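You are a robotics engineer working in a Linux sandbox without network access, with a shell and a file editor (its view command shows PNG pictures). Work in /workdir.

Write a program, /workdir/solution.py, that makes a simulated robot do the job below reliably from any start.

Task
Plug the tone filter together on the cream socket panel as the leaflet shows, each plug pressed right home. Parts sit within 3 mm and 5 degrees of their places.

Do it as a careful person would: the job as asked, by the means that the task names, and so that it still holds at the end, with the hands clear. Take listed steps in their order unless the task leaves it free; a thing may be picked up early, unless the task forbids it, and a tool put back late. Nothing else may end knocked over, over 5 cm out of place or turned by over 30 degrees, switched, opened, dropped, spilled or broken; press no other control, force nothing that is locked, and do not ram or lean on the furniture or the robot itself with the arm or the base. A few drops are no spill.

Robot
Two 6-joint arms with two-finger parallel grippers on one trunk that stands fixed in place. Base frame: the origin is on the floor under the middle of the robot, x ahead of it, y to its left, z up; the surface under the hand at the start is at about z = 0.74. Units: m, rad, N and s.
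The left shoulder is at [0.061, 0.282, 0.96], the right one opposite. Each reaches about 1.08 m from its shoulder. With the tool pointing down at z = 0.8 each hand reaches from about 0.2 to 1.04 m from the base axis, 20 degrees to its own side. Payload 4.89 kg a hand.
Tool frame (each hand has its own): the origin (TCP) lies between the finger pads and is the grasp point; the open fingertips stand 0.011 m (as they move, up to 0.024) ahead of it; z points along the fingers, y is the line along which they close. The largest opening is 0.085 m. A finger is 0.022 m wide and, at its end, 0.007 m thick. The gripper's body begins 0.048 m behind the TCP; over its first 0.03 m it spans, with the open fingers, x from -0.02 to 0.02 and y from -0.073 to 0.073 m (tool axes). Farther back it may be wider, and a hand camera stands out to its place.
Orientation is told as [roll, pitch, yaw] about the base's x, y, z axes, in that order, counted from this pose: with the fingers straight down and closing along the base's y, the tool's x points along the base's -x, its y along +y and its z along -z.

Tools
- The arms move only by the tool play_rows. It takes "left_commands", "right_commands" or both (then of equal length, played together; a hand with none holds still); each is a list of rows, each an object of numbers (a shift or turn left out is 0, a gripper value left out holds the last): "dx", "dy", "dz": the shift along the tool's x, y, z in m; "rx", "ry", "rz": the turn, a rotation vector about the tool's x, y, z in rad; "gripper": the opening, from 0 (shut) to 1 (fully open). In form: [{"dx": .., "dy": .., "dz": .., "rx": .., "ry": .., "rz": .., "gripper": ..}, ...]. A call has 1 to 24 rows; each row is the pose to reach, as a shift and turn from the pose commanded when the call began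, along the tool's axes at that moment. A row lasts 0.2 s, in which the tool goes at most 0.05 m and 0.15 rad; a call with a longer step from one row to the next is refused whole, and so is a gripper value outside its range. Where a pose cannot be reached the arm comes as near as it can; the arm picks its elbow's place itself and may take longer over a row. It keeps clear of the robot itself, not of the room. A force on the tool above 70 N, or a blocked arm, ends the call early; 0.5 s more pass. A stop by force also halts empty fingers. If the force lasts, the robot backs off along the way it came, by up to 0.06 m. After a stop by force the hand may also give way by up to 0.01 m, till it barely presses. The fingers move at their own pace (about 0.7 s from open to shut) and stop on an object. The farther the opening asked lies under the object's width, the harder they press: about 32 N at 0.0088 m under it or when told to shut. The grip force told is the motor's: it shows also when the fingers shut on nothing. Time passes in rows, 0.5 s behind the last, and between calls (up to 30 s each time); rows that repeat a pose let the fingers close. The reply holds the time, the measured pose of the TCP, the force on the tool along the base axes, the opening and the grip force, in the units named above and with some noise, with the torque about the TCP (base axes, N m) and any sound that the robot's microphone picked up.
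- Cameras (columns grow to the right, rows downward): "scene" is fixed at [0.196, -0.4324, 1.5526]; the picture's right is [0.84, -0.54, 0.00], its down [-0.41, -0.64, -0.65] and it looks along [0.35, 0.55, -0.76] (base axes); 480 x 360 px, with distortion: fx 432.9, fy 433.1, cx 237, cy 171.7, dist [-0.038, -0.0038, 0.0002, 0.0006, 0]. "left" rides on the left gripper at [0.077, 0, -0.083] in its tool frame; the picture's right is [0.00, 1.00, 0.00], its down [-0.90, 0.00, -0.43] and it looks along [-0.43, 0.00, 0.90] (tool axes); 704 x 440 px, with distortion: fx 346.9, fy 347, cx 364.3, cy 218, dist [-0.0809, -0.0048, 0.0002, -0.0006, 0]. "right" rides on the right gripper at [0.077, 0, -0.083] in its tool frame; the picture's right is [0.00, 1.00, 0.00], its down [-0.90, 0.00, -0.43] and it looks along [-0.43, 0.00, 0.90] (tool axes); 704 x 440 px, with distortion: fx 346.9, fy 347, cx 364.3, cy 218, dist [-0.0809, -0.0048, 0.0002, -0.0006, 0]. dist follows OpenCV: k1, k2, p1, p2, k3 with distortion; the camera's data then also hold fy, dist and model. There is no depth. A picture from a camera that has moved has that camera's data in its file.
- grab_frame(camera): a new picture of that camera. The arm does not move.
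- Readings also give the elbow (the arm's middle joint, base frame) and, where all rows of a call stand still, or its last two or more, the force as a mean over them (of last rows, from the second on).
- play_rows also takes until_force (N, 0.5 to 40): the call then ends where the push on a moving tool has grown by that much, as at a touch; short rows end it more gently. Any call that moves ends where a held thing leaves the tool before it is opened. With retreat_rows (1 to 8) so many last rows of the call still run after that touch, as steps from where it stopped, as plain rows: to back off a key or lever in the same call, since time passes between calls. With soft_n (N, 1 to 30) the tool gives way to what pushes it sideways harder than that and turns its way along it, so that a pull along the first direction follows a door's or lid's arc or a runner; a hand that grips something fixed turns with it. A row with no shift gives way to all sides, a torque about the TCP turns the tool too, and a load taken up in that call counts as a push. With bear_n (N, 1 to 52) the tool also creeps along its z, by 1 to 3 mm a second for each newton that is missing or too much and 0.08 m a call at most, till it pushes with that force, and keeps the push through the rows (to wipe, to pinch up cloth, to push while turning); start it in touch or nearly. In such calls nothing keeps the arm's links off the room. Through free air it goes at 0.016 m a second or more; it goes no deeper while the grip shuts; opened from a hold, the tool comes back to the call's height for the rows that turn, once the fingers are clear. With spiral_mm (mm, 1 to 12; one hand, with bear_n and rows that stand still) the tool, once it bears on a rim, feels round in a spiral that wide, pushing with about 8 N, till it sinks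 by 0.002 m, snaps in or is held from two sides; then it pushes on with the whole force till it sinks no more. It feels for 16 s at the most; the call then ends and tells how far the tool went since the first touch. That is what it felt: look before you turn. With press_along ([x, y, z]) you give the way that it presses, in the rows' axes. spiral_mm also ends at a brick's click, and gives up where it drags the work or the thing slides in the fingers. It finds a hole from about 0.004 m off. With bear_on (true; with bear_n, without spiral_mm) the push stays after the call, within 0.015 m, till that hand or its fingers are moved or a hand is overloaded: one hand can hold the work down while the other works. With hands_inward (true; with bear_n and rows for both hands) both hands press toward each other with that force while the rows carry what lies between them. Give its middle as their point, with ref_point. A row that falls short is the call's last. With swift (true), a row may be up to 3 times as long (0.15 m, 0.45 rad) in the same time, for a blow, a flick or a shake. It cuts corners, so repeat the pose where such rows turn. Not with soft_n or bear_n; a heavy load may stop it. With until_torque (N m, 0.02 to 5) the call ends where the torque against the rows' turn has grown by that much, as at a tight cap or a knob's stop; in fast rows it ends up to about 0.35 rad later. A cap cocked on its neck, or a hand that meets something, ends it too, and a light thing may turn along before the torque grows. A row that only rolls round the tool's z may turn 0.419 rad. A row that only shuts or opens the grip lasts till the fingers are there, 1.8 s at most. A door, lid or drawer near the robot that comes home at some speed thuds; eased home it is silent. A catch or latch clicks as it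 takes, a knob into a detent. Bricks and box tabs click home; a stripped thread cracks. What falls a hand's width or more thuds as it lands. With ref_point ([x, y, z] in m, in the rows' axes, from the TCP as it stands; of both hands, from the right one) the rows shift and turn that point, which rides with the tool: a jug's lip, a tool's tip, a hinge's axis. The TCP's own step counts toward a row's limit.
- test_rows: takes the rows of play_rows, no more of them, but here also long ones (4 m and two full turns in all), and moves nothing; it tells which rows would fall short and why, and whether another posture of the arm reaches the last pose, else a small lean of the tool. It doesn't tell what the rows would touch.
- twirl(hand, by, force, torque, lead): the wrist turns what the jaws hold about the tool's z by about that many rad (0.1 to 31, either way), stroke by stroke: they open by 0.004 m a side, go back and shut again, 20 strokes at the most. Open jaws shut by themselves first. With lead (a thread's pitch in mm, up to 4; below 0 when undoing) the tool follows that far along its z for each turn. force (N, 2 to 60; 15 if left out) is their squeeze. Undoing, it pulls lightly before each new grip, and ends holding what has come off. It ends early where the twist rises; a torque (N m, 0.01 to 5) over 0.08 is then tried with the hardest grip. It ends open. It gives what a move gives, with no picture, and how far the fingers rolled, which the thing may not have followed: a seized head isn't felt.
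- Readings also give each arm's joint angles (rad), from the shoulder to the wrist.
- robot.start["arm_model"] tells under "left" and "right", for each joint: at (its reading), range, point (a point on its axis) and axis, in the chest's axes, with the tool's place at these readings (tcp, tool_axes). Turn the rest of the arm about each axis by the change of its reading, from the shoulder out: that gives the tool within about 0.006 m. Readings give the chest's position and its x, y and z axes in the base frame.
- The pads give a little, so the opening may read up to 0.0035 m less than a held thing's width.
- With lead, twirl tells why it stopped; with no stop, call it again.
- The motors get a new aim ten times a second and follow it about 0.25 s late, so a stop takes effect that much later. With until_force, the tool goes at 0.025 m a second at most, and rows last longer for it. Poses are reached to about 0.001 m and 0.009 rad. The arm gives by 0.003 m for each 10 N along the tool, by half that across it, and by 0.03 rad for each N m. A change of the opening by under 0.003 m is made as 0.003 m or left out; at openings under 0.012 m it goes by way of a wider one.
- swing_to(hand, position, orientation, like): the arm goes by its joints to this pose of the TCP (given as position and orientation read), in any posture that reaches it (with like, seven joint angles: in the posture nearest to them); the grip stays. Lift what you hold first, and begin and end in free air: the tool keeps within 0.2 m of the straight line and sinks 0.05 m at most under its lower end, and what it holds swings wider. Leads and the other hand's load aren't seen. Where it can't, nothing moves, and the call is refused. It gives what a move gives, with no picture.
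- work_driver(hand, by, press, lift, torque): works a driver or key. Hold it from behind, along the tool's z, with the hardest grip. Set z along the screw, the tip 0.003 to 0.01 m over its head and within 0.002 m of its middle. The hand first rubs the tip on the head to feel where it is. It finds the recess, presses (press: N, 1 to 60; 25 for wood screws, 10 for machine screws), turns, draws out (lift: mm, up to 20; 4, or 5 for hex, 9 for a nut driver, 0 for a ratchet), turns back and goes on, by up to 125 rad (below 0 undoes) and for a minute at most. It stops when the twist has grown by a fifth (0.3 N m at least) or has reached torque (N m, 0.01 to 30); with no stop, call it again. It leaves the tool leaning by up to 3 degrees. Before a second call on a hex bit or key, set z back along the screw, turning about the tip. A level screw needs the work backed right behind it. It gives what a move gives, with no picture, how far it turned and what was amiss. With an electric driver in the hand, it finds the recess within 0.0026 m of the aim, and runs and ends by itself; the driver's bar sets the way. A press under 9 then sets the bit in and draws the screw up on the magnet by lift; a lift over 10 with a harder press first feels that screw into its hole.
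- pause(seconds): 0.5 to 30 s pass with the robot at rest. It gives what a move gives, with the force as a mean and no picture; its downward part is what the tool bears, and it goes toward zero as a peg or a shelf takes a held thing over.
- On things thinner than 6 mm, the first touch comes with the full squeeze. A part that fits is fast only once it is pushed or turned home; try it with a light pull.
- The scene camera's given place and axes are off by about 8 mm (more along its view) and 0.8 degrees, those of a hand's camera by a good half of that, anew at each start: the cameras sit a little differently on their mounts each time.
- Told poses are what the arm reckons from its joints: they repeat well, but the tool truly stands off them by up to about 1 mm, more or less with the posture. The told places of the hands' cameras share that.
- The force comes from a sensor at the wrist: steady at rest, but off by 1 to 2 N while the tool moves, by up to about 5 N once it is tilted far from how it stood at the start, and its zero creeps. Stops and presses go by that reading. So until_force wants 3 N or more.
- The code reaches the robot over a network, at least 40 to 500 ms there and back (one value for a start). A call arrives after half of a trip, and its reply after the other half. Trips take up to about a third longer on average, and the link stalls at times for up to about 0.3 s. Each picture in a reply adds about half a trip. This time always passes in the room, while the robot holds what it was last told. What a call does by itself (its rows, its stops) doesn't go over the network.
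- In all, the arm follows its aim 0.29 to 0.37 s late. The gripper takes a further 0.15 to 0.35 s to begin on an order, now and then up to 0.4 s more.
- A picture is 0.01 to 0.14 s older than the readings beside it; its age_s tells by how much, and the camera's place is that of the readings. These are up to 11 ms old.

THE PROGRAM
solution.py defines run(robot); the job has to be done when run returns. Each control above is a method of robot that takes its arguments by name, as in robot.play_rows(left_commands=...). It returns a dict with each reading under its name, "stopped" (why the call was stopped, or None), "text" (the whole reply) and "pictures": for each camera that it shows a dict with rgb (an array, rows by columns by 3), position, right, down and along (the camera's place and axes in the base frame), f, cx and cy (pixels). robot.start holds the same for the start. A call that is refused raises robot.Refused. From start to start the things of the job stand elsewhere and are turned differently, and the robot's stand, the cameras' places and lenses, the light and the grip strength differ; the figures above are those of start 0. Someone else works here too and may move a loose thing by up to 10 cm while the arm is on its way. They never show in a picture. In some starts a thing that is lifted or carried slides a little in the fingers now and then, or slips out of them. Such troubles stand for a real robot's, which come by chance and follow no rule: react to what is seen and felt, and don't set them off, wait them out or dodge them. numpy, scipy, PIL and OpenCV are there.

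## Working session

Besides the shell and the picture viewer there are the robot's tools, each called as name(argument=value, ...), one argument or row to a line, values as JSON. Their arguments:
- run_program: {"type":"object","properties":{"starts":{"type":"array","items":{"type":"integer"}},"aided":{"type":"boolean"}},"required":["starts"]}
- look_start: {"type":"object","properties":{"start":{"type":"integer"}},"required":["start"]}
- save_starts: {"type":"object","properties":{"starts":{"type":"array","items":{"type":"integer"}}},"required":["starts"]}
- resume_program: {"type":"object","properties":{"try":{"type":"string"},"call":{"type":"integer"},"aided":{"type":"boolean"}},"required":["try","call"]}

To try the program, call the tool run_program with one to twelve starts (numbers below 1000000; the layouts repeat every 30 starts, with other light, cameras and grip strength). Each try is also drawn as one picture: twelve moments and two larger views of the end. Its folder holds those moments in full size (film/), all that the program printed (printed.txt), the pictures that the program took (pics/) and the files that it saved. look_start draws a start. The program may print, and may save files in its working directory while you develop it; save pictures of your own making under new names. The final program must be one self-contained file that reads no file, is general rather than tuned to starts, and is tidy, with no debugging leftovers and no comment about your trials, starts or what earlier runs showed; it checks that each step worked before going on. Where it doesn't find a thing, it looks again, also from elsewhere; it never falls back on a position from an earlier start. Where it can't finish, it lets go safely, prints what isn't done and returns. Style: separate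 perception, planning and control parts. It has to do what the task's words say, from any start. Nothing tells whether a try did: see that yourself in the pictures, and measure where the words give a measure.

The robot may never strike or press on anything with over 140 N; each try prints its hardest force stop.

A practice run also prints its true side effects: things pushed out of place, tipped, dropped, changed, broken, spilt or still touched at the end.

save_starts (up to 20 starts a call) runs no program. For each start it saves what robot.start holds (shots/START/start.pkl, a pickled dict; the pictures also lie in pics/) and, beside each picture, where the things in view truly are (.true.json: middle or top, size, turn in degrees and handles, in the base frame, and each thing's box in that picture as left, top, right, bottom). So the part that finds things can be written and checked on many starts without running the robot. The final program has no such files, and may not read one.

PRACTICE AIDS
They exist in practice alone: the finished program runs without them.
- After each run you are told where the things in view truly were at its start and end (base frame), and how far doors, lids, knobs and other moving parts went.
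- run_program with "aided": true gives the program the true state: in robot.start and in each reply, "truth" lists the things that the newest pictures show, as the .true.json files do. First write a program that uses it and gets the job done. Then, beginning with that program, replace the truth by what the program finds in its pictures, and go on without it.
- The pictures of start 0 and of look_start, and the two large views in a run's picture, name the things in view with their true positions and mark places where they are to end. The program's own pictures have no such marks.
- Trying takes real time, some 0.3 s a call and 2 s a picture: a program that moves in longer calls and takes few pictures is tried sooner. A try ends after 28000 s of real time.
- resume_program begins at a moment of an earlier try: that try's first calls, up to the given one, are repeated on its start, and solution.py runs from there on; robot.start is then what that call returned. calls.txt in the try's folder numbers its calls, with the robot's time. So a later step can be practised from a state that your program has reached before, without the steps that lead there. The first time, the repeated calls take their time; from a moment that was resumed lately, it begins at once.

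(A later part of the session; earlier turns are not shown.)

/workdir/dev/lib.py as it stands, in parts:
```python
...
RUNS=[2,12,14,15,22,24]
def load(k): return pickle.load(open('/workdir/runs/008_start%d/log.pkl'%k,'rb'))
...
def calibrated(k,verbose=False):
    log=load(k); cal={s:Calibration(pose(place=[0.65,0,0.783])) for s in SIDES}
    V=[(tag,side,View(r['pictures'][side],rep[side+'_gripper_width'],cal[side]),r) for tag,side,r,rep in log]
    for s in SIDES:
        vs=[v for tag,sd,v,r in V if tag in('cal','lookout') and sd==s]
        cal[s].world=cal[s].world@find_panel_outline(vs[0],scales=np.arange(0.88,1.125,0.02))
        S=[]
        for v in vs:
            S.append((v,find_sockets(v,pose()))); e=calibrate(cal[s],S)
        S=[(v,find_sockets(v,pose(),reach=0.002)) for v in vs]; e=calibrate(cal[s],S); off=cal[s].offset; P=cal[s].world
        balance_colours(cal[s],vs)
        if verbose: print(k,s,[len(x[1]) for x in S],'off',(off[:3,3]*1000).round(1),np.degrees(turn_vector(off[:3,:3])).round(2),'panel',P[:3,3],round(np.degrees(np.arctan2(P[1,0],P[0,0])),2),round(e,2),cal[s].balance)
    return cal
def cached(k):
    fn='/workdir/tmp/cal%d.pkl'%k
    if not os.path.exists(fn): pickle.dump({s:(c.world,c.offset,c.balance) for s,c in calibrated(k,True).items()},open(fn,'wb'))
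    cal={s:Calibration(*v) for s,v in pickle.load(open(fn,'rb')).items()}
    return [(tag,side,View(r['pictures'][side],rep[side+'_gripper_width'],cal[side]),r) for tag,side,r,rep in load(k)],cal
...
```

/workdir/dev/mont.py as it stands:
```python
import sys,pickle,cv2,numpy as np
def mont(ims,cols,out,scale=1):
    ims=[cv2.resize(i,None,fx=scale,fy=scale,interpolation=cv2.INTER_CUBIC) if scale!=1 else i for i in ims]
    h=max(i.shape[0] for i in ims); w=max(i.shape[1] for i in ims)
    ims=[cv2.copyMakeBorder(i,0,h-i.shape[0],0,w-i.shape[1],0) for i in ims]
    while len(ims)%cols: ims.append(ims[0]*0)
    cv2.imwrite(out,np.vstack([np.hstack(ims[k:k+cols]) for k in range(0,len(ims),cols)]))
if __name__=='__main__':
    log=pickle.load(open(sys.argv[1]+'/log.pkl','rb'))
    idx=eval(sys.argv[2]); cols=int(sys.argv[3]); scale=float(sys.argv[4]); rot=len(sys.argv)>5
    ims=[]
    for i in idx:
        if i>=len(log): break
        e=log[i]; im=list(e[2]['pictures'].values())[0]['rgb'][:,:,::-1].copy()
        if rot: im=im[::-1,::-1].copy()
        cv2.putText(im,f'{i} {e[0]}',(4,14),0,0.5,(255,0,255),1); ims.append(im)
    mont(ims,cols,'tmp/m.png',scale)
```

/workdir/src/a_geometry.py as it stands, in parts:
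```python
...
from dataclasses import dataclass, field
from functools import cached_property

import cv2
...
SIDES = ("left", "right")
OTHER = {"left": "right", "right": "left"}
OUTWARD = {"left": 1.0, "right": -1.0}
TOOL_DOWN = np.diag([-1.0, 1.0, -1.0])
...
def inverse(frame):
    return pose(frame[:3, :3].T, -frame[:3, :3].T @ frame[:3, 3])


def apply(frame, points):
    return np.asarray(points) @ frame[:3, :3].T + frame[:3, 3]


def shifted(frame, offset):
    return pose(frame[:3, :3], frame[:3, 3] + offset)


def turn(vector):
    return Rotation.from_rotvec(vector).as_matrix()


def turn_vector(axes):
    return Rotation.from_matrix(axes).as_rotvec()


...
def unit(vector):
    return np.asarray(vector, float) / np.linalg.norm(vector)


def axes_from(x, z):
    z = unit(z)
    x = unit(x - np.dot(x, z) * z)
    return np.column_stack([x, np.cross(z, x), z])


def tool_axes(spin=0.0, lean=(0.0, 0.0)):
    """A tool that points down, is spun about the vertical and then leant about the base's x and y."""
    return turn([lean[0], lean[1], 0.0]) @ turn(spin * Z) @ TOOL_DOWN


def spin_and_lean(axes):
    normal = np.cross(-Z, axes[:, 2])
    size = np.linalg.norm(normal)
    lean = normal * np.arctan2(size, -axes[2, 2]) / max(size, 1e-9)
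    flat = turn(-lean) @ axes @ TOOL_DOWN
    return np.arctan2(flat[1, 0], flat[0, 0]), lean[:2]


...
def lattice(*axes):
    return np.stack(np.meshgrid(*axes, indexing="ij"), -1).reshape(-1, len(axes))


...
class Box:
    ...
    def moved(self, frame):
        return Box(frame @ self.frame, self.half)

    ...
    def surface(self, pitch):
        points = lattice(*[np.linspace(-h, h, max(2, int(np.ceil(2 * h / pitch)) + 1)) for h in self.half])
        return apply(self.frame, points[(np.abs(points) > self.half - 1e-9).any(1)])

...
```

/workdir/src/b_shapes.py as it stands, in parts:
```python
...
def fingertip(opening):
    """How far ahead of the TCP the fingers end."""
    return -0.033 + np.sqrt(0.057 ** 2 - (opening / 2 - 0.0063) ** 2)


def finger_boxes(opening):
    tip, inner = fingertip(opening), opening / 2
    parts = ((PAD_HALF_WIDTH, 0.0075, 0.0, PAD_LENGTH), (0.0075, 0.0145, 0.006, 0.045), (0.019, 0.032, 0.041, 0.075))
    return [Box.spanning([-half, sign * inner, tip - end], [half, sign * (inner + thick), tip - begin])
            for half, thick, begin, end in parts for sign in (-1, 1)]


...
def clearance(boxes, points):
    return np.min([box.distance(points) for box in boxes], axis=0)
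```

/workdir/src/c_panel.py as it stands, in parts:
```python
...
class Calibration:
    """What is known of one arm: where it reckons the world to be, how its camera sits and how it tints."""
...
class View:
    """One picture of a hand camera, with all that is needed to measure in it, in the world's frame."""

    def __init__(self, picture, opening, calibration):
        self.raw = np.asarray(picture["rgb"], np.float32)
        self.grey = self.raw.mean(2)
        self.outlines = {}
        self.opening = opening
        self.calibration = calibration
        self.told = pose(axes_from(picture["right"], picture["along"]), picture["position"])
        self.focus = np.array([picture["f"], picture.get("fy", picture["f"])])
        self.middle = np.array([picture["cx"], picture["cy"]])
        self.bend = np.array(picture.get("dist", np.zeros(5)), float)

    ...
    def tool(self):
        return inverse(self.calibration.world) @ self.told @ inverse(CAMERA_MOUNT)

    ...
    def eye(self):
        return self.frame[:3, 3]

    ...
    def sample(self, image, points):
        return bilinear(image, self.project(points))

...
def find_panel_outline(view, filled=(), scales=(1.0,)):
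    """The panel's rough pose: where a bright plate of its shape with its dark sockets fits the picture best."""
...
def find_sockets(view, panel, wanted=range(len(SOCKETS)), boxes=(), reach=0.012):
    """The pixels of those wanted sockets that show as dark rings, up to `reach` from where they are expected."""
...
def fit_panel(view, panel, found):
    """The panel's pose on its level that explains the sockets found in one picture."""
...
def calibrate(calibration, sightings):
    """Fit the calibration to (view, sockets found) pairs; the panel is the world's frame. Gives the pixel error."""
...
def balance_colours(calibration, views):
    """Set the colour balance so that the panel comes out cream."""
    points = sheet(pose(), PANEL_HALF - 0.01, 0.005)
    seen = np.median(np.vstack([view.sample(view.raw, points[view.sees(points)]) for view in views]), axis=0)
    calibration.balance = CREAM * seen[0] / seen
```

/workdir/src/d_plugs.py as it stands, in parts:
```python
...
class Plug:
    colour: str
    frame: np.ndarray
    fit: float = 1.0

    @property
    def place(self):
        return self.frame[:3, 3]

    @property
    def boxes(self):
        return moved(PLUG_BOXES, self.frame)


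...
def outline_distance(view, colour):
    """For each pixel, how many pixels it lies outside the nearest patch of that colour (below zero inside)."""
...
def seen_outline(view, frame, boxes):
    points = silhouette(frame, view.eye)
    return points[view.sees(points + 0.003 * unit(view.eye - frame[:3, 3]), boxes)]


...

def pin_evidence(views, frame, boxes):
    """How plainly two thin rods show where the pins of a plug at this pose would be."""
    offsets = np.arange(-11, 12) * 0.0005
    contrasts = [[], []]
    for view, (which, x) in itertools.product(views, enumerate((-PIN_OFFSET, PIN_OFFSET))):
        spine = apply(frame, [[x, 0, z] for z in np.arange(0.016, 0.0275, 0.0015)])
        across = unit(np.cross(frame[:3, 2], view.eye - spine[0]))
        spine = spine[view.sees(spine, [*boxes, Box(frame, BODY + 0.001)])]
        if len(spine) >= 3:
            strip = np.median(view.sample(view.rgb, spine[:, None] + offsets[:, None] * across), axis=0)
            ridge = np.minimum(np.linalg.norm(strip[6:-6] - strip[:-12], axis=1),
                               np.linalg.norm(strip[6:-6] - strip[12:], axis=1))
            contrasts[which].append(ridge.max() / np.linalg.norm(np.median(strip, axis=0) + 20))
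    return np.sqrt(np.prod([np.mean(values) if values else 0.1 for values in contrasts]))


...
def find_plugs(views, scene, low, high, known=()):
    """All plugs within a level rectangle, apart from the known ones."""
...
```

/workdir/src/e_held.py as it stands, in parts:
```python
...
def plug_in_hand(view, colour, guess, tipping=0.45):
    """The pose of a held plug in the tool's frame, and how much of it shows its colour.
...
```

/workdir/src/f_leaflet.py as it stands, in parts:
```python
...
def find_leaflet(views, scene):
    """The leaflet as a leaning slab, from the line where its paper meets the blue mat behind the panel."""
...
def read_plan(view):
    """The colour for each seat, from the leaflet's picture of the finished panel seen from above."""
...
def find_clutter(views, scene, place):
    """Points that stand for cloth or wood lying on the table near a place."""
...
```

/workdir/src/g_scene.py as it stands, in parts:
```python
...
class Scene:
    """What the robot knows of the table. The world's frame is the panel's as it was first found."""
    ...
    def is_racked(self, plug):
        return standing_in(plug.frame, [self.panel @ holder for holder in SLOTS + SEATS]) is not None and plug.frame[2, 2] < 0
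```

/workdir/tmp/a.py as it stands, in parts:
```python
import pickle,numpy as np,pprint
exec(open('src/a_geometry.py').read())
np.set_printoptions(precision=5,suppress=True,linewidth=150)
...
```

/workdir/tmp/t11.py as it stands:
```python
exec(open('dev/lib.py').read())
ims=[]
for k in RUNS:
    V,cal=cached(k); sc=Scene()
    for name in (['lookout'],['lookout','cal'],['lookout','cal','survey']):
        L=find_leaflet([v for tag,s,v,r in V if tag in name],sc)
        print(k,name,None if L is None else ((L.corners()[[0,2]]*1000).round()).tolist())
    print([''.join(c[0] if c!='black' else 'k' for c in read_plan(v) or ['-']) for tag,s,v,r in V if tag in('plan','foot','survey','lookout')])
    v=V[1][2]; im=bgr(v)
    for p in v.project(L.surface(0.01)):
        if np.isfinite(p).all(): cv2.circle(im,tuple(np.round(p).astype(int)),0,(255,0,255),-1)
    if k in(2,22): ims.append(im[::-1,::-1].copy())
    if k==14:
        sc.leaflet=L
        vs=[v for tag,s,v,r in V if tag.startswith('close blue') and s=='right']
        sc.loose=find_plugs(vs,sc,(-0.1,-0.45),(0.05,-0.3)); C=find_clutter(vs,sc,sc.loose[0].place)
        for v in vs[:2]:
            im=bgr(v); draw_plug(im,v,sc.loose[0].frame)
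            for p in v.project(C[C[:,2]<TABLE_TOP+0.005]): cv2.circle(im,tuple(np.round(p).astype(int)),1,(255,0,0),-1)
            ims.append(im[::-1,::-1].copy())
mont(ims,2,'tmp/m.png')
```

View /workdir/tmp/m.png

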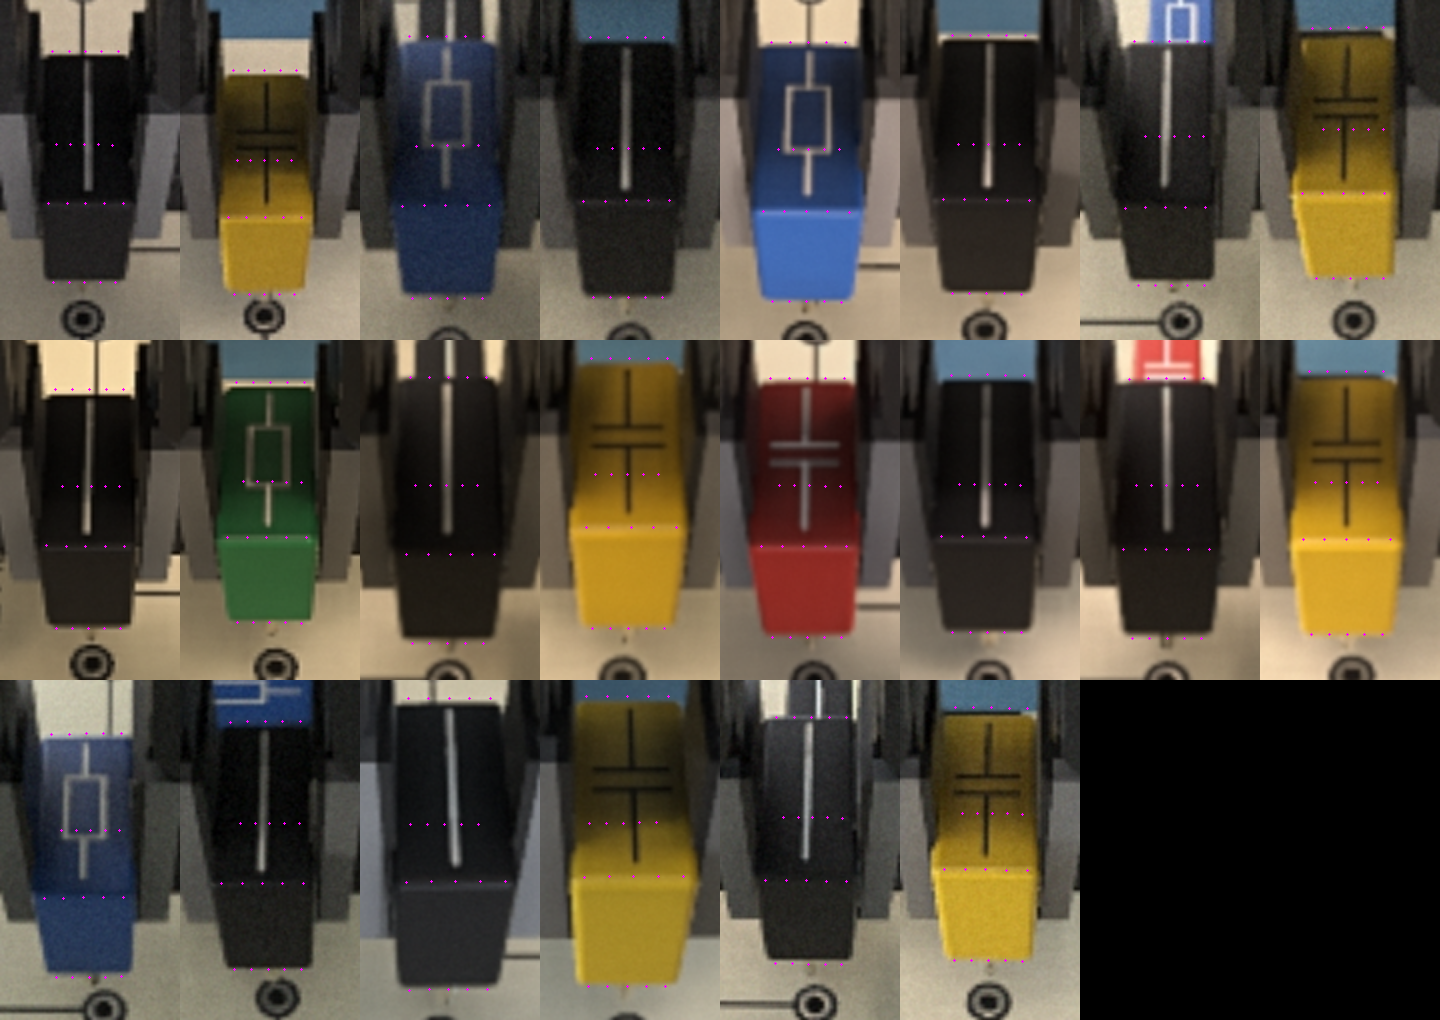

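```bash
cd /workdir; python3 tmp/t11.py >/dev/null
```

```text
(no output)
```

View /workdir/tmp/m.png

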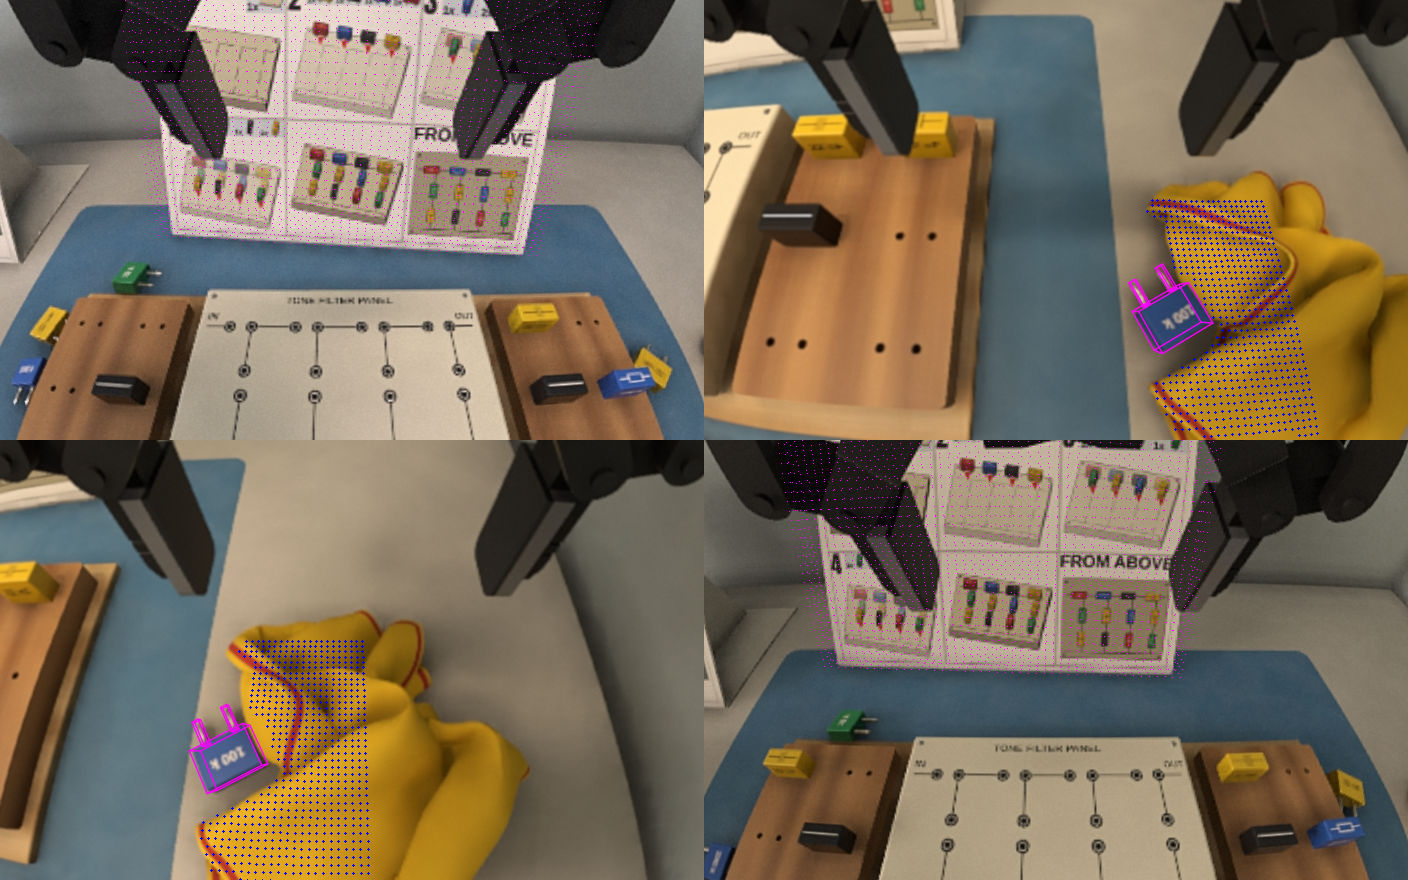

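```bash
cd /workdir; python3 - <<'E'
s=open('src/c_panel.py').read()
s=s.replace("def __init__(self, picture, opening, calibration):","def __init__(self, picture, told_tool, opening, calibration):")
s=s.replace("        self.opening = opening\n","        self.told_tool = told_tool\n        self.opening = opening\n")
s=s.replace("@ self.told @ inverse(CAMERA_MOUNT)","@ self.told_tool")
open('src/c_panel.py','w').write(s)
s=open('dev/lib.py').read()
s=s.replace("View(r['pictures'][side],rep[side+'_gripper_width']","View(r['pictures'][side],told_pose(rep,side),rep[side+'_gripper_width']")
open('dev/lib.py','w').write(s)
s=open('src/a_geometry.py').read()
s=s.replace("from functools import cached_property\n","from functools import cached_property, lru_cache\n")
open('src/a_geometry.py','w').write(s)
s=open('src/d_plugs.py').read()
s=s.replace('''def pin_evidence(''','''def still_there(view, plug, boxes):
    """Whether the picture agrees with the plug being where it is believed to be."""
    gaps = view.sample(outline_distance(view, plug.colour), seen_outline(view, plug.frame, boxes))
    return len(gaps) >= 8 and np.mean(gaps < 0.002 * view.focus[0] / np.linalg.norm(plug.place - view.eye)) > 0.7


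def pin_evidence(''')
open('src/d_plugs.py','w').write(s)
E
cat > src/h_plan.py <<'E'

SPIN_LIMIT, LEAN_LIMIT = np.radians(115), np.radians(52)
CROSSING_LIMIT = 0.22
WIDTH, LENGTH = 0, 2
SPANS = {WIDTH: (-BODY[0], BODY[0]), LENGTH: (-BODY[2], PIN_TIP)}
FREE_SPOTS = [(x, y) for x in (-0.2, -0.23) for y in (0.0, 0.06, -0.06, 0.12, -0.12)]


@dataclass
class Grasp:
    hold: np.ndarray  # the plug's pose in the tool's frame
    width: float  # what lies between the pads
    opening: float  # how far they stand apart on the way in and out
    merit: float = 0.0

    def tool(self, plug_frame):
        return plug_frame @ inverse(self.hold)


TOP_GRASP = Grasp(pose(place=[0.0, 0.0, 0.0155]), 2 * BODY[1], 0.031)


class Reach:
    """Tells which tool poses an arm can take, with room to spare in its joints."""

    def __init__(self, side, start, calibration):
        model = start["arm_model"][side]
        self.side, self.calibration = side, calibration
        self.chest = pose(np.transpose(start["chest axes"]), start["chest position"])
        self.rest, self.pivots, self.axes = (np.array(model[key], float) for key in ("at", "point", "axis"))
        self.tool = pose(axes_from(model["tool_axes"][0], model["tool_axes"][2]), model["tcp"])
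        spare = np.array([0.1, 0.1, 0.0, 0.3, 0.1, 0.1, 0.1])
        self.low, self.high = np.transpose(model["range"]) + [spare, -spare]

    def forward(self, joints):
        frame, pivots, axes = pose(), [], []
        for rotation, pivot, axis in zip(turn(self.axes * (joints - self.rest)[:, None]), self.pivots, self.axes):
            pivots.append(apply(frame, pivot))
            axes.append(frame[:3, :3] @ axis)
            frame = frame @ pose(rotation, pivot - rotation @ pivot)
        frame = frame @ self.tool
        return frame, np.hstack([np.cross(axes, frame[:3, 3] - np.array(pivots)), 0.3 * np.array(axes)]).T

    def crossing(self, place):
        """How far a place lies on the other arm's side of the robot."""
        return -OUTWARD[self.side] * apply(self.calibration.world, place)[1]

    def allows(self, tool):
        spin, lean = spin_and_lean(tool[:3, :3])
        if abs(spin) > SPIN_LIMIT or np.linalg.norm(lean) > LEAN_LIMIT + 0.3 or self.crossing(tool[:3, 3]) > CROSSING_LIMIT:
            return False
        goal, joints = inverse(self.chest) @ self.calibration.world @ tool, self.rest
        for _ in range(25):
            frame, jacobian = self.forward(joints)
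            error = np.append(goal[:3, 3] - frame[:3, 3], 0.3 * turn_vector(goal[:3, :3] @ frame[:3, :3].T))
            if np.linalg.norm(error) < 0.0005:
                return True
            step = jacobian.T @ np.linalg.solve(jacobian @ jacobian.T + 1e-4 * np.eye(6), error)
            joints = np.clip(joints + step * min(1.0, 0.4 / np.abs(step).max()), self.low, self.high)
        return False


@lru_cache(maxsize=64)
def hand_points(opening):
    """Points all over a hand, close together near the fingertips."""
    fingers = finger_boxes(opening)
    return np.vstack([box.surface(pitch) for boxes, pitch in ((fingers[:4], 0.004), (fingers[4:], 0.01), (HAND_BOXES, 0.025))
                      for box in boxes])


def hand_boxes(tool, opening):
    return moved(finger_boxes(opening) + HAND_BOXES, tool)


def hand_gap(tool, opening, obstacles, hold=None):
    """The least distance from a hand, and from the plug it holds, to the obstacles."""
    points = hand_points(round(opening, 3))
    if hold is not None:
        points = np.vstack([points, apply(hold, PLUG_CORNERS)])
    near = [box for box in obstacles if box.distance(tool[:3, 3]) < 0.35]
    return clearance(near, apply(tool, points)).min() if near else 1.0


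def between(start, goal, stride=0.045):
    """Poses on the straight way to the goal, each one row's step from the last."""
    (spin, lean), (last_spin, last_lean) = spin_and_lean(start[:3, :3]), spin_and_lean(goal[:3, :3])
    way = goal[:3, 3] - start[:3, 3]
    turning = abs(last_spin - spin) + np.linalg.norm(last_lean - lean)
    count = max(1, int(np.ceil(max(np.linalg.norm(way) / stride, turning / 0.135))))
    return [pose(tool_axes(spin + share * (last_spin - spin), lean + share * (last_lean - lean)), start[:3, 3] + share * way)
            for share in np.arange(1, count + 1) / count]


def plan_travel(reach, start, goal, opening, hold, obstacles):
    """Corner poses of a free way to the goal: straight if that is clear, else up, across and down."""
    ends = min(hand_gap(tool, opening, obstacles, hold) for tool in (start, goal))
    best = (-np.inf, [goal])
    for height in (-1.0, 0.07, 0.1, 0.14, 0.19, 0.25):
        corners = [shifted(tool, max(0.0, height - tool[2, 3]) * Z) for tool in (start, goal)]
        across = between(*corners, stride=0.025)
        gap = min(hand_gap(tool, opening, obstacles, hold) for tool in across)
        if gap > best[0] and all(reach.allows(tool) for tool in across[::-4]):
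            best = (gap, [*corners, goal])
            if gap >= min(0.02, ends - 0.001):
                break
    return best[1]


def plan_viewpoint(reach, tool, obstacles):
    """The pose nearest to the wanted one, drawn back toward the robot, that is free and within reach."""
    for retreat in np.arange(0.0, 0.2, 0.01):
        for inward in (0.0, 0.6):
            option = shifted(tool, retreat * np.array([-1.0, inward * OUTWARD[reach.side], 0.0]))
            if hand_gap(option, FULL_OPENING, obstacles) > 0.02 and reach.allows(option):
                return option
    return None


def aimed_at(target, distance, spin, lean):
    """The tool pose whose camera has the target at that distance, in the part of the picture free of fingers."""
    axes = tool_axes(spin, lean)
    return pose(axes, target - axes @ apply(CAMERA_MOUNT, distance * unit([0.0, -0.15, 1.0])))


def from_above(reach, frame, rise):
    """The plug's frame, or the same turned end for end, whichever the arm can serve by the top grasp."""
    options = [frame, frame @ pose(turn(np.pi * Z))]
    options.sort(key=lambda option: abs(spin_and_lean(option[:3, :3])[0] + 0.5 * OUTWARD[reach.side]))
    for option in options:
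        if all(reach.allows(shifted(TOP_GRASP.tool(option), height * Z)) for height in (0.0, rise)):
            return option
    return None


def pad_cover(holds, axis):
    """For each hold, the share of the gripped face that lies on the pad; zero if the pad would miss the pins."""
    low, high = SPANS[axis]
    tip = fingertip(high - low)

    def on_pad(points, margin):
        local = np.einsum("hij,pj->hpi", holds[:, :3, :3], points) + holds[:, None, :3, 3]
        return (np.abs(local[..., 0]) < PAD_HALF_WIDTH - margin) & (local[..., 2] < tip - margin)

    face = np.insert(lattice(*[np.linspace(-0.9, 0.9, 9)] * 2), axis, -1, axis=1) * BODY
    cover = on_pad(face, 0.0).mean(1)
    if axis == LENGTH:
        cover *= on_pad(np.array([[-PIN_OFFSET, 0, PIN_TIP], [PIN_OFFSET, 0, PIN_TIP]]), 0.003).any(1)
    return cover


def best_grasp(plug, axis, axes, scene):
    """The best way to close on one of the plug's axes with the tool turned like this, if there is room."""
    low, high = SPANS[axis]
    width = high - low
    middle = pose(axes, plug.place + plug.frame[:3, axis] * (low + high) / 2)
    offsets = lattice(np.arange(-0.008, 0.0081, 0.002), [0.0], np.arange(-0.002, 0.0141, 0.0015) - fingertip(width))
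    holds = np.array([inverse(middle @ pose(place=offset)) @ plug.frame for offset in offsets])
    cover = pad_cover(holds, axis)
    offsets, holds, cover = offsets[cover > 0.25], holds[cover > 0.25], cover[cover > 0.25]
    if not len(offsets):
        return None
    obstacles = [box for box in scene.obstacles(without=plug) if box.distance(plug.place) < 0.25]

    def room(opening):
        points = hand_points(round(opening, 3))
        points = points[clearance(obstacles, apply(middle, points + offsets.mean(0))) < 0.022]
        gaps = clearance(obstacles, apply(middle, points + offsets[:, None])).min(1, initial=0.004)
        if len(scene.clutter):
            clutter = apply(inverse(middle), scene.clutter[np.linalg.norm(scene.clutter - plug.place, axis=1) < 0.06])
            gaps = np.minimum(gaps, clearance(finger_boxes(opening), clutter - offsets[:, None]).min(1, initial=0.004))
        return gaps

    shut, best = room(width), None
    for spare in (0.016, 0.01, 0.006):
        gaps = np.minimum(shut, room(width + spare))
        merits = np.where(gaps > 0.001, np.minimum(cover, 0.65) + 70 * gaps + 15 * spare - 5 * np.abs(offsets[:, 0]), -np.inf)
        if merits.max() > (best.merit if best else -np.inf):
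            best = Grasp(holds[merits.argmax()], width, width + spare, merits.max())
    return best


def side_grasps(reach, plug, scene, closing_axes, tilts):
    """Grasps across the plug's width or length that are free and within reach, best first."""
    grasps = []
    for axis, sign, tilt in itertools.product(closing_axes, (1, -1), np.radians(tilts)):
        closing = sign * plug.frame[:3, axis]
        if abs(closing[2]) > np.sin(LEAN_LIMIT):
            continue
        along = turn(tilt * closing) @ unit(closing[2] * closing - Z)
        axes = axes_from(np.cross(closing, along), along)
        spin, lean = spin_and_lean(axes)
        if abs(spin) < SPIN_LIMIT and np.linalg.norm(lean) < LEAN_LIMIT:
            grasp = best_grasp(plug, axis, axes, scene)
            if grasp and all(reach.allows(tool) for tool in (grasp.tool(plug.frame), poised(grasp.tool(plug.frame)))):
                grasp.merit -= 0.3 * abs(tilt) + 0.03 * abs(spin) + 0.15 * (axis == LENGTH)
                grasps.append(grasp)
    return sorted(grasps, key=lambda grasp: -grasp.merit)


def poised(tool, distance=0.05):
    """The pose from which the tool goes straight in."""
    return tool @ pose(place=-distance * Z)


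def taking_pose(plug_frame):
    options = [TOP_GRASP.tool(plug_frame @ pose(turn(angle * Z))) for angle in (0.0, np.pi)]
    return min(options, key=lambda tool: abs(spin_and_lean(tool[:3, :3])[0]))


def plan_meeting(giver, taker, grasp, scene, plug):
    """Where the giver shows a plug, held by its width, so that the taker can take it from the top."""
    def basis(down, inward):
        return np.column_stack([unit(down), unit(inward), np.cross(unit(down), unit(inward))])

    approach = grasp.hold[2, :3]
    axes = basis(-Z, -OUTWARD[giver.side] * Y) @ basis(approach + Z, approach - Z).T
    obstacles = scene.obstacles(without=plug)
    for height in (0.025, 0.05, 0.08):
        frame = pose(axes, apply(scene.panel, [*FREE_SPOTS[0], height]))
        giving, taking = grasp.tool(frame), taking_pose(frame)
        if hand_gap(taking, TOP_GRASP.opening, hand_boxes(giving, grasp.width)) < 0.002:
            return None
        if all(hand_gap(tool, 0.05, obstacles) > 0.015 and reach.allows(tool) and reach.allows(poised(tool, 0.07))
               for reach, tool in ((giver, giving), (taker, taking))):
            return giving
    return None


def free_spot(scene, plug):
    """A place on the mat in front of the panel that no other plug is near."""
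    spots = [apply(scene.panel, [x, y, TABLE_TOP]) for x, y in FREE_SPOTS]
    return max(spots, key=lambda spot: min([0.085] + [np.linalg.norm(other.place - spot) for other in scene.loose if other is not plug]))


def plan_laying(reach, grasp, scene, plug):
    """The tool pose in which a held plug lies flat on a free spot."""
    spot = free_spot(scene, plug) + BODY[1] * Z
    tools = [grasp.tool(pose(turn(yaw * Z) @ axes_from(X, sign * Y), spot))
             for sign in (1, -1) for yaw in np.radians(np.arange(0, 360, 30))]
    for tool in sorted(tools, key=lambda tool: abs(spin_and_lean(tool[:3, :3])[0])):
        tool = shifted(tool, max(0.0, -hand_gap(tool, grasp.width, scene.kit[:1])) * Z)
        if (np.linalg.norm(spin_and_lean(tool[:3, :3])[1]) < LEAN_LIMIT and reach.allows(tool)
                and hand_gap(tool, grasp.opening, scene.obstacles(without=plug)[1:]) > 0.004):
            return tool
    return None


def routes(reaches, plug, seat, scene):
    """Ways to get a plug to a seat as (effort, way, side that picks it up), easiest first.

    "carry": one hand takes it from the top and plugs it in. "pass": one hand lifts it by its width and the other
    takes it over. "lay": a hand first lays it flat in front of the panel.
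    """
    frame, racked = scene.seat(seat), scene.is_racked(plug)
    plugging = {side: max(0.0, reach.crossing(frame[:3, 3])) for side, reach in reaches.items()
                if from_above(reach, frame, 0.07) is not None}
    found = []
    for side, reach in reaches.items():
        if reach.allows(pose(tool_axes(), plug.place + 0.02 * Z)):
            effort = 2 * max(0.0, reach.crossing(plug.place))
            if racked and side in plugging:
                found.append((1 + effort + plugging[side], "carry", side))
            if not racked and abs(plug.frame[2, 1]) > 0.6 and OTHER[side] in plugging:
                found.append((2 + effort + plugging[OTHER[side]], "pass", side))
            found.append((4 + effort + 2 * racked, "lay", side))
    return sorted(found)


def choose_plug(reaches, seat, open_seats, colour, scene):
    """The plug for this seat, such that all open seats of its colour are served with the least effort."""
    plugs = [plug for plug in scene.loose if plug.colour == colour]
    if not plugs:
        return None
    efforts = np.array([[(routes(reaches, plug, other, scene) or [(50,)])[0][0] for plug in plugs] for other in open_seats])
    on_panel = [(np.abs(apply(inverse(scene.panel), plug.place)[:2]) < PANEL_HALF).all() for plug in plugs]
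    efforts[open_seats.index(seat)] -= 100 + 10 * np.array(on_panel)
    return plugs[dict(zip(*linear_sum_assignment(efforts)))[open_seats.index(seat)]]

E
cat > src/i_control.py <<'E'

# ======================================================================================================
# Control
# ======================================================================================================

ROW_KEYS = ("dx", "dy", "dz", "rx", "ry", "rz")
ROWS_PER_CALL = 24


class Setback(Exception):
    """A step did not work; the job can go on after a new look."""


def told_pose(readings, side):
    axes = Rotation.from_euler("xyz", readings[f"{side}_orientation"]).as_matrix() @ TOOL_DOWN
    return pose(axes, readings[f"{side}_position"])


def apart(first, second):
    """How far two poses differ, with a turn counted as the way that it moves a point 0.1 m off its axis."""
    step = inverse(first) @ second
    return np.linalg.norm(step[:3, 3]) + 0.1 * np.linalg.norm(turn_vector(step[:3, :3]))


class Arm:
    """One arm with its gripper and camera. Every move starts from the measured pose, so errors do not add up."""

    def __init__(self, robot, readings, side):
        self.robot, self.readings, self.side = robot, readings, side
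        self.calibration = Calibration(pose(place=[0.65, 0.0, TABLE_HEIGHT - TABLE_TOP]))
        self.reach = Reach(side, robot.start, self.calibration)
        self.grasp = None

    @property
    def pose(self):
        return inverse(self.calibration.world) @ told_pose(self.readings, self.side)

    @property
    def opening(self):
        return self.readings[f"{self.side}_gripper_width"]

    def look(self):
        picture = self.robot.grab_frame(camera=self.side)["pictures"][self.side]
        return View(picture, told_pose(self.readings, self.side), self.opening, self.calibration)

    def wait(self, seconds):
        self.readings.update(self.robot.pause(seconds=seconds))

    def play(self, poses, opening=None, **options):
        """Run one call's worth of rows."""
        back = inverse(self.pose)
        rows = []
        for step in (back @ tool for tool in poses):
            rows.append(dict(zip(ROW_KEYS, map(float, [*step[:3, 3], *turn_vector(step[:3, :3])]))))
            if opening is not None:
                rows[-1]["gripper"] = float(np.clip(opening / FULL_OPENING, 0.0, 1.0))
        try:
            reply = self.robot.play_rows(**{f"{self.side}_commands": rows}, **options)
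        except self.robot.Refused as refusal:
            raise Setback(f"the {self.side} arm refused a move: {refusal}") from refusal
        self.readings.update(reply)
        return reply

    def holds(self, width):
        return -0.005 < self.opening - width < 0.004

    def check_grip(self, reply):
        if self.grasp and reply["stopped"] and self.holds(self.grasp.width) and "force" not in reply["stopped"]:
            self.wait(1.0)
        if self.grasp and self.opening < self.grasp.width - 0.005:
            self.grasp = None
            raise Setback(f"the plug slipped out of the {self.side} hand")

    def move(self, corners, opening=None):
        """Go through the corner poses in free air."""
        corners = list(corners)
        for _ in range(len(corners) + 4):
            poses, done, last = [], 0, self.pose
            for corner in corners:
                leg = between(last, corner) + [corner] if corner is corners[-1] or apart(last, corner) > 0.002 else []
                poses += leg
                done += len(poses) <= ROWS_PER_CALL
                last = corner
            reply = self.play(poses[:ROWS_PER_CALL], opening)
            self.check_grip(reply)
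            if reply["stopped"]:
                raise Setback(f"the {self.side} arm was stopped: {reply['stopped']}")
            if done == len(corners) and apart(self.pose, last) < 0.004:
                return
            corners = corners[min(done, len(corners) - 1):]
        raise Setback(f"the {self.side} arm did not get to its goal")

    def rise(self, height, opening=None):
        self.move([shifted(self.pose, height * Z)], opening)

    def feel(self, start, goal, force, stride):
        """Go from the start, which is at hand, straight to the goal or till the push has grown by the force."""
        reply = self.play([start, *between(start, goal, stride)][:ROWS_PER_CALL], until_force=force)
        self.check_grip(reply)
        return reply

    def wiggle_in(self, force):
        """Bear on the held plug and feel round till its pins sink."""
        reply = self.play([self.pose] * 2, bear_n=force, spiral_mm=4)
        self.check_grip(reply)
        return reply

    def shut_on(self, grasp):
        self.play([self.pose], 0.0)
        if not self.holds(grasp.width):
            self.wait(0.7)
        if not self.holds(grasp.width):
            self.play([self.pose], grasp.opening)
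            raise Setback(f"the {self.side} hand did not close on the plug")
        self.grasp = grasp

    def let_go(self, opening):
        self.grasp = None
        self.play([self.pose], opening)

E
cat > src/j_job.py <<'E'

# ======================================================================================================
# The job
# ======================================================================================================

PARK = np.array([0.42, 0.48, 1.0])
LOOKOUTS = [(0.6, 0.0, 1.04), (0.7, 0.0, 1.06), (0.5, 0.0, 1.06), (0.6, 0.15, 1.08), (0.6, -0.15, 1.08)]
SURVEY_SPOTS = [(0.07, 0.17), (0.07, 0.31), (-0.1, 0.29), (-0.1, 0.11)]
CLOSE_VIEWS = [(0.07, 0.085, 0.12), (0.07, -0.085, 0.12), (-0.03, 0.0, 0.11)]
PIN_LENGTH = PIN_TIP - BODY[2]
TOUCH_FORCE, PRESS_FORCE = 7.0, 26.0
TRIES_PER_SEAT = 8


class GiveUp(Exception):
    """The job cannot be finished."""


class Job:
    def __init__(self, robot):
        readings = dict(robot.start)
        self.arms = {side: Arm(robot, readings, side) for side in SIDES}
        self.reaches = {side: arm.reach for side, arm in self.arms.items()}
        self.scene = Scene()
        self.plan = None
        self.parked = set()
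        self.surveys = 0

    # ---- getting about

    def travel(self, arm, goal, opening=None, beside_other=False):
        """Go to a pose by a free way; the other arm makes room unless the two are to work together."""
        other = self.arms[OTHER[arm.side]]
        if not beside_other:
            self.park(other)
        self.parked.discard(arm.side)
        obstacles = self.scene.obstacles() + hand_boxes(other.pose, other.opening)
        hold = arm.grasp.hold if arm.grasp else None
        arm.move(plan_travel(arm.reach, arm.pose, goal, max(arm.opening, opening or 0.0), hold, obstacles), opening)

    def park(self, arm):
        if arm.side not in self.parked:
            goal = inverse(arm.calibration.world) @ pose(tool_axes(), PARK * [1, OUTWARD[arm.side], 1])
            self.travel(arm, goal, beside_other=True)
            self.parked.add(arm.side)

    def look_from(self, arm, tools):
        """Pictures from these poses, or from as near to them as the arm can get."""
        views = []
        for tool in tools:
            tool = plan_viewpoint(arm.reach, tool, self.scene.obstacles())
            if tool is not None:
                self.travel(arm, tool, None if arm.grasp else FULL_OPENING)
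                views.append(arm.look())
        return views

    # ---- finding things

    def calibrate_arm(self, arm, lookouts):
        """Find the panel from one of the lookouts, then fit the camera to its sockets seen from several sides."""
        calibration, outward = arm.calibration, OUTWARD[arm.side]
        for place in lookouts:
            self.travel(arm, inverse(calibration.world) @ pose(tool_axes(0.0, (0.0, 0.15)), place), FULL_OPENING)
            view = arm.look()
            panel = find_panel_outline(view, scales=np.arange(0.88, 1.125, 0.02))
            found = find_sockets(view, panel)
            if len(found) >= 12:
                break
        else:
            raise GiveUp(f"the {arm.side} camera did not find the panel")
        calibration.world = calibration.world @ panel
        sightings = [(view, found)]
        calibrate(calibration, sightings)
        for spin, lean in ((0.0, (0.0, -0.3)), (0.0, (0.0, 0.3)), (-1.5, (0.0, 0.0)), (-1.5, (-0.35, 0.0))):
            tool = aimed_at(np.zeros(3), 0.23, spin * outward, np.multiply(lean, [outward, 1.0]))
            for view in self.look_from(arm, [tool]):
                sightings.append((view, find_sockets(view, pose())))
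                sightings = [(view, found) for view, found in sightings if len(found) >= 8]
                calibrate(calibration, sightings)
        views = [view for view, _ in sightings]
        if len(views) < 3 or calibrate(calibration, [(view, find_sockets(view, pose(), reach=0.002)) for view in views]) > 0.6:
            raise GiveUp(f"the {arm.side} camera could not be calibrated")
        balance_colours(calibration, views)
        return views

    def place_leaflet(self, arm, views):
        for y in (0.0, 0.1, -0.1):
            views = views + self.look_from(arm, [pose(tool_axes(0.0, (0.0, -0.15)), [0.03, y, 0.22])])
            self.scene.leaflet = find_leaflet(views, self.scene)
            if self.scene.leaflet:
                return
        raise GiveUp("the leaflet was not found")

    def read_leaflet(self):
        leaflet = self.scene.leaflet
        for distance, across in itertools.product((0.24, 0.19, 0.3), (-0.6, 0.0, 0.6)):
            target = apply(leaflet.frame, leaflet.half * [-1.0, across, -0.6])
            arm = self.arms["right" if across <= 0 else "left"]
            for view in self.look_from(arm, [aimed_at(target, distance, 0.0, (0.0, -0.55))]):
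                self.plan = read_plan(view)
                if self.plan:
                    return
        raise GiveUp("the leaflet could not be read")

    def note_plugs(self, views, low, high):
        """Replace what is known of the loose plugs within a level rectangle by what the views show."""
        scene = self.scene
        kept = [plug for plug in scene.loose if not ((plug.place[:2] > low) & (plug.place[:2] < high)).all()]
        found = find_plugs(views, scene, low, high, [*kept, *scene.seated.values()])
        scene.loose = kept + found
        return found

    def survey(self, side):
        """Look for loose plugs over one half of the table, each time from somewhat different places."""
        outward = OUTWARD[side]
        offset = 0.03 * min(self.surveys // 2, 1) * np.array([np.cos(self.surveys), np.sin(self.surveys), 0.5])
        self.surveys += 1
        tools = [self.scene.panel @ pose(tool_axes(0.0, (0.0, 0.15)), [x, outward * y, 0.215] + offset) for x, y in SURVEY_SPOTS]
        middle = self.scene.panel[:2, 3] + [0.0, 0.23 * outward]
        self.note_plugs(self.look_from(self.arms[side], tools), middle - [0.3, 0.25], middle + [0.3, 0.25])

    def inspect(self, arm, plug):
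        """Measure a loose plug and its surroundings from close by; gives the plug as it is found now."""
        views = self.look_from(arm, [pose(tool_axes(), plug.place + offset) for offset in CLOSE_VIEWS])
        found = [other for other in self.note_plugs(views, plug.place[:2] - 0.06, plug.place[:2] + 0.06) if other.colour == plug.colour]
        if not found:
            raise Setback(f"the {plug.colour} plug is no longer where it was")
        plug = min(found, key=lambda other: np.linalg.norm(other.place - plug.place))
        self.scene.clutter = find_clutter(views, self.scene, plug.place)
        return plug

    def free_sockets(self):
        return [2 * seat + pin for seat in range(len(SEATS)) if seat not in self.scene.seated for pin in (0, 1)]

    def move_panel(self, panel):
        """Take note that the board has shifted, with all that stands on it."""
        scene = self.scene
        for plug in [*scene.seated.values(), *filter(scene.is_racked, scene.loose)]:
            plug.frame = panel @ inverse(scene.panel) @ plug.frame
        scene.panel = panel

    def find_panel_again(self, arm):
        scene = self.scene
        for offset in ([0.0, 0.0, 0.0], [-0.06, 0.06, 0.02], [-0.06, -0.06, 0.02]):
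            for view in self.look_from(arm, [aimed_at(scene.panel[:3, 3] + offset + 0.04 * X, 0.33, 0.0, (0.0, 0.2))]):
                panel = find_panel_outline(view, scene.seated)
                found = find_sockets(view, panel, self.free_sockets(), reach=0.006)
                if 2 * len(found) >= max(len(self.free_sockets()), 1):
                    self.move_panel(fit_panel(view, panel, found))
                    return

    # ---- handling a plug

    def pick(self, arm, plug, frame, grasp):
        tool = grasp.tool(frame)
        self.travel(arm, poised(tool), grasp.opening)
        if not plug.doubted and not still_there(arm.look(), plug, self.scene.obstacles(without=plug)):
            raise Setback(f"the {plug.colour} plug is not where it was")
        arm.feel(poised(tool), tool, TOUCH_FORCE, 0.005)
        if np.linalg.norm(arm.pose[:3, 3] - tool[:3, 3]) > 0.004:
            raise Setback(f"the {arm.side} hand met something on its way to the {plug.colour} plug")
        arm.shut_on(grasp)
        self.scene.loose.remove(plug)
        arm.rise(0.045)

    def measure_hold(self, arm, view, colour):
        hold, share = plug_in_hand(view, colour, arm.grasp.hold)
        if share < 0.75:
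            raise Setback(f"the {colour} plug does not sit properly in the {arm.side} hand")
        if np.linalg.norm(turn_vector(hold[:3, :3] @ arm.grasp.hold[:3, :3].T)) < 0.06:
            hold = pose(arm.grasp.hold[:3, :3], hold[:3, 3])
        arm.grasp = Grasp(hold, arm.grasp.width, arm.grasp.opening)

    def hand_over(self, giver, colour, meeting):
        taker = self.arms[OTHER[giver.side]]
        self.travel(giver, meeting)
        self.travel(taker, poised(taking_pose(giver.pose @ giver.grasp.hold), 0.06), TOP_GRASP.opening, beside_other=True)
        self.measure_hold(giver, giver.look(), colour)
        tool = taking_pose(giver.pose @ giver.grasp.hold)
        taker.move([poised(tool, 0.035)])
        taker.feel(poised(tool, 0.035), tool, TOUCH_FORCE, 0.005)
        if np.linalg.norm(taker.pose[:3, 3] - tool[:3, 3]) > 0.004:
            raise Setback("the hands met while passing the plug")
        taker.shut_on(TOP_GRASP)
        giver.let_go(giver.grasp.width + 0.016)
        giver.move([poised(giver.pose, 0.06)])
        self.park(giver)
        return taker

    def put_down(self, arm, tool):
        """Lower the held plug onto the mat and let go of it."""
        self.travel(arm, shifted(tool, 0.03 * Z))
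        arm.feel(arm.pose, shifted(tool, -0.003 * Z), 4.0, 0.003)
        frame = arm.pose @ arm.grasp.hold
        arm.let_go(arm.grasp.width + 0.02)
        arm.rise(0.06)
        return frame

    def fetch(self, plug, seat):
        """Get the plug into a hand, pins down. Gives that arm, or None if the plug had to be laid flat first."""
        scene = self.scene
        options = routes(self.reaches, plug, seat, scene)
        if options and (options[0][1] != "carry" or plug.doubted):
            plug = self.inspect(self.arms[options[0][2]], plug)
            options = routes(self.reaches, plug, seat, scene)
        for _, way, side in options:
            arm = self.arms[side]
            if way == "carry":
                frame = from_above(arm.reach, plug.frame, 0.05)
                if frame is not None:
                    self.pick(arm, plug, frame, TOP_GRASP)
                    return arm
            elif way == "pass":
                for grasp in side_grasps(arm.reach, plug, scene, [WIDTH], (0, 15, -15, 30, -30)):
                    meeting = plan_meeting(arm.reach, self.reaches[OTHER[side]], grasp, scene, plug)
                    if meeting is not None:
                        self.pick(arm, plug, plug.frame, grasp)
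                        return self.hand_over(arm, plug.colour, meeting)
            else:
                for grasp in side_grasps(arm.reach, plug, scene, [WIDTH, LENGTH], (0, 22, -22, 45, -45)):
                    laying = plan_laying(arm.reach, grasp, scene, plug)
                    if laying is not None:
                        self.pick(arm, plug, plug.frame, grasp)
                        scene.loose.append(Plug(plug.colour, self.put_down(arm, laying)))
                        return None
        raise Setback(f"there is no room to take hold of the {plug.colour} plug")

    def sight_seat(self, arm, colour, seat):
        """Hover over the seat and measure both it and the held plug in one picture; gives the plug's pose at home."""
        scene = self.scene
        for attempt, height in enumerate((0.066, 0.08, 0.066, 0.08)):
            if attempt == 2:
                self.find_panel_again(arm)
            home = from_above(arm.reach, scene.seat(seat), 0.07)
            if home is None:
                break
            self.travel(arm, shifted(TOP_GRASP.tool(home), height * Z))
            view = arm.look()
            self.measure_hold(arm, view, colour)
            wanted = sorted(self.free_sockets(), key=lambda socket: np.linalg.norm(SOCKETS[socket] - SEATS[seat][:3, 3]))
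            hidden_by = scene.obstacles()[len(KIT_BOXES):] + [Box(view.tool @ arm.grasp.hold, BODY)]
            found = find_sockets(view, scene.panel, wanted[:10], hidden_by, reach=0.006)
            if 2 * seat in found and 2 * seat + 1 in found:
                panel = fit_panel(view, scene.panel, found)
                home = panel @ inverse(scene.panel) @ home
                if apart(panel, scene.panel) > 0.003:
                    self.move_panel(panel)
                return home
        raise Setback("the sockets are not to be seen")

    def insert(self, arm, colour, seat):
        """Set the pins into their sockets and press the plug home."""
        for _ in range(3):
            home = self.sight_seat(arm, colour, seat)
            tool = arm.grasp.tool(home)
            above = shifted(tool, (PIN_LENGTH + 0.006) * Z)
            arm.move([above])
            replies = [arm.feel(above, shifted(tool, -0.004 * Z), TOUCH_FORCE, 0.002)]
            if arm.pose[2, 3] - tool[2, 3] > 0.6 * PIN_LENGTH:
                replies.append(arm.wiggle_in(PRESS_FORCE))
            if arm.pose[2, 3] - tool[2, 3] < 0.6 * PIN_LENGTH:
                replies.append(arm.feel(arm.pose, shifted(arm.pose, -0.026 * Z), PRESS_FORCE, 0.002))
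                break
            arm.rise(0.03)
        else:
            raise Setback("the pins do not go into their sockets")
        snapped = any("snap" in reply["text"] for reply in replies)
        short = arm.pose[2, 3] - tool[2, 3]
        arm.let_go(TOP_GRASP.opening)
        arm.rise(0.05)
        self.scene.seated[seat] = Plug(colour, home)
        if not (snapped and abs(short) < 0.002) and not self.press_home(arm, home):
            del self.scene.seated[seat]
            raise Setback(f"the {colour} plug did not go home")

    def press_home(self, arm, home):
        """Press on a plug's top with the shut fingertips; the height at which they stop tells whether it is home."""
        tool = home @ pose(place=-(BODY[2] + fingertip(0.0)) * Z)
        self.travel(arm, shifted(tool, 0.025 * Z), 0.0)
        arm.feel(shifted(tool, 0.025 * Z), shifted(tool, -0.014 * Z), PRESS_FORCE, 0.002)
        short = arm.pose[2, 3] - tool[2, 3]
        arm.rise(0.04)
        return abs(short) < 0.0025

    # ---- the whole

    def set_up(self):
        left, right = self.arms["left"], self.arms["right"]
        self.place_leaflet(left, self.calibrate_arm(left, LOOKOUTS))
        self.survey("left")
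        right.calibration.world = left.calibration.world.copy()
        self.calibrate_arm(right, [left.calibration.world[:3, 3] + [0.0, 0.0, 0.25], *LOOKOUTS])
        self.read_leaflet()
        self.survey("right")

    def free_hands(self):
        """Back both hands out of wherever they are and put down what they hold."""
        for arm in sorted(self.arms.values(), key=lambda arm: arm.grasp is not None):
            if arm.side not in self.parked:
                if not arm.grasp:
                    arm.move([poised(arm.pose, 0.04)])
                    self.park(arm)
                    continue
                arm.rise(0.04)
                tool = plan_laying(arm.reach, arm.grasp, self.scene, None)
                if tool is None:
                    tool = pose(tool_axes(), free_spot(self.scene, None))
                    tool = shifted(tool, -hand_gap(tool, arm.grasp.width, self.scene.kit[:1], arm.grasp.hold) * Z)
                self.put_down(arm, tool)

    def recover(self):
        for _ in range(3):
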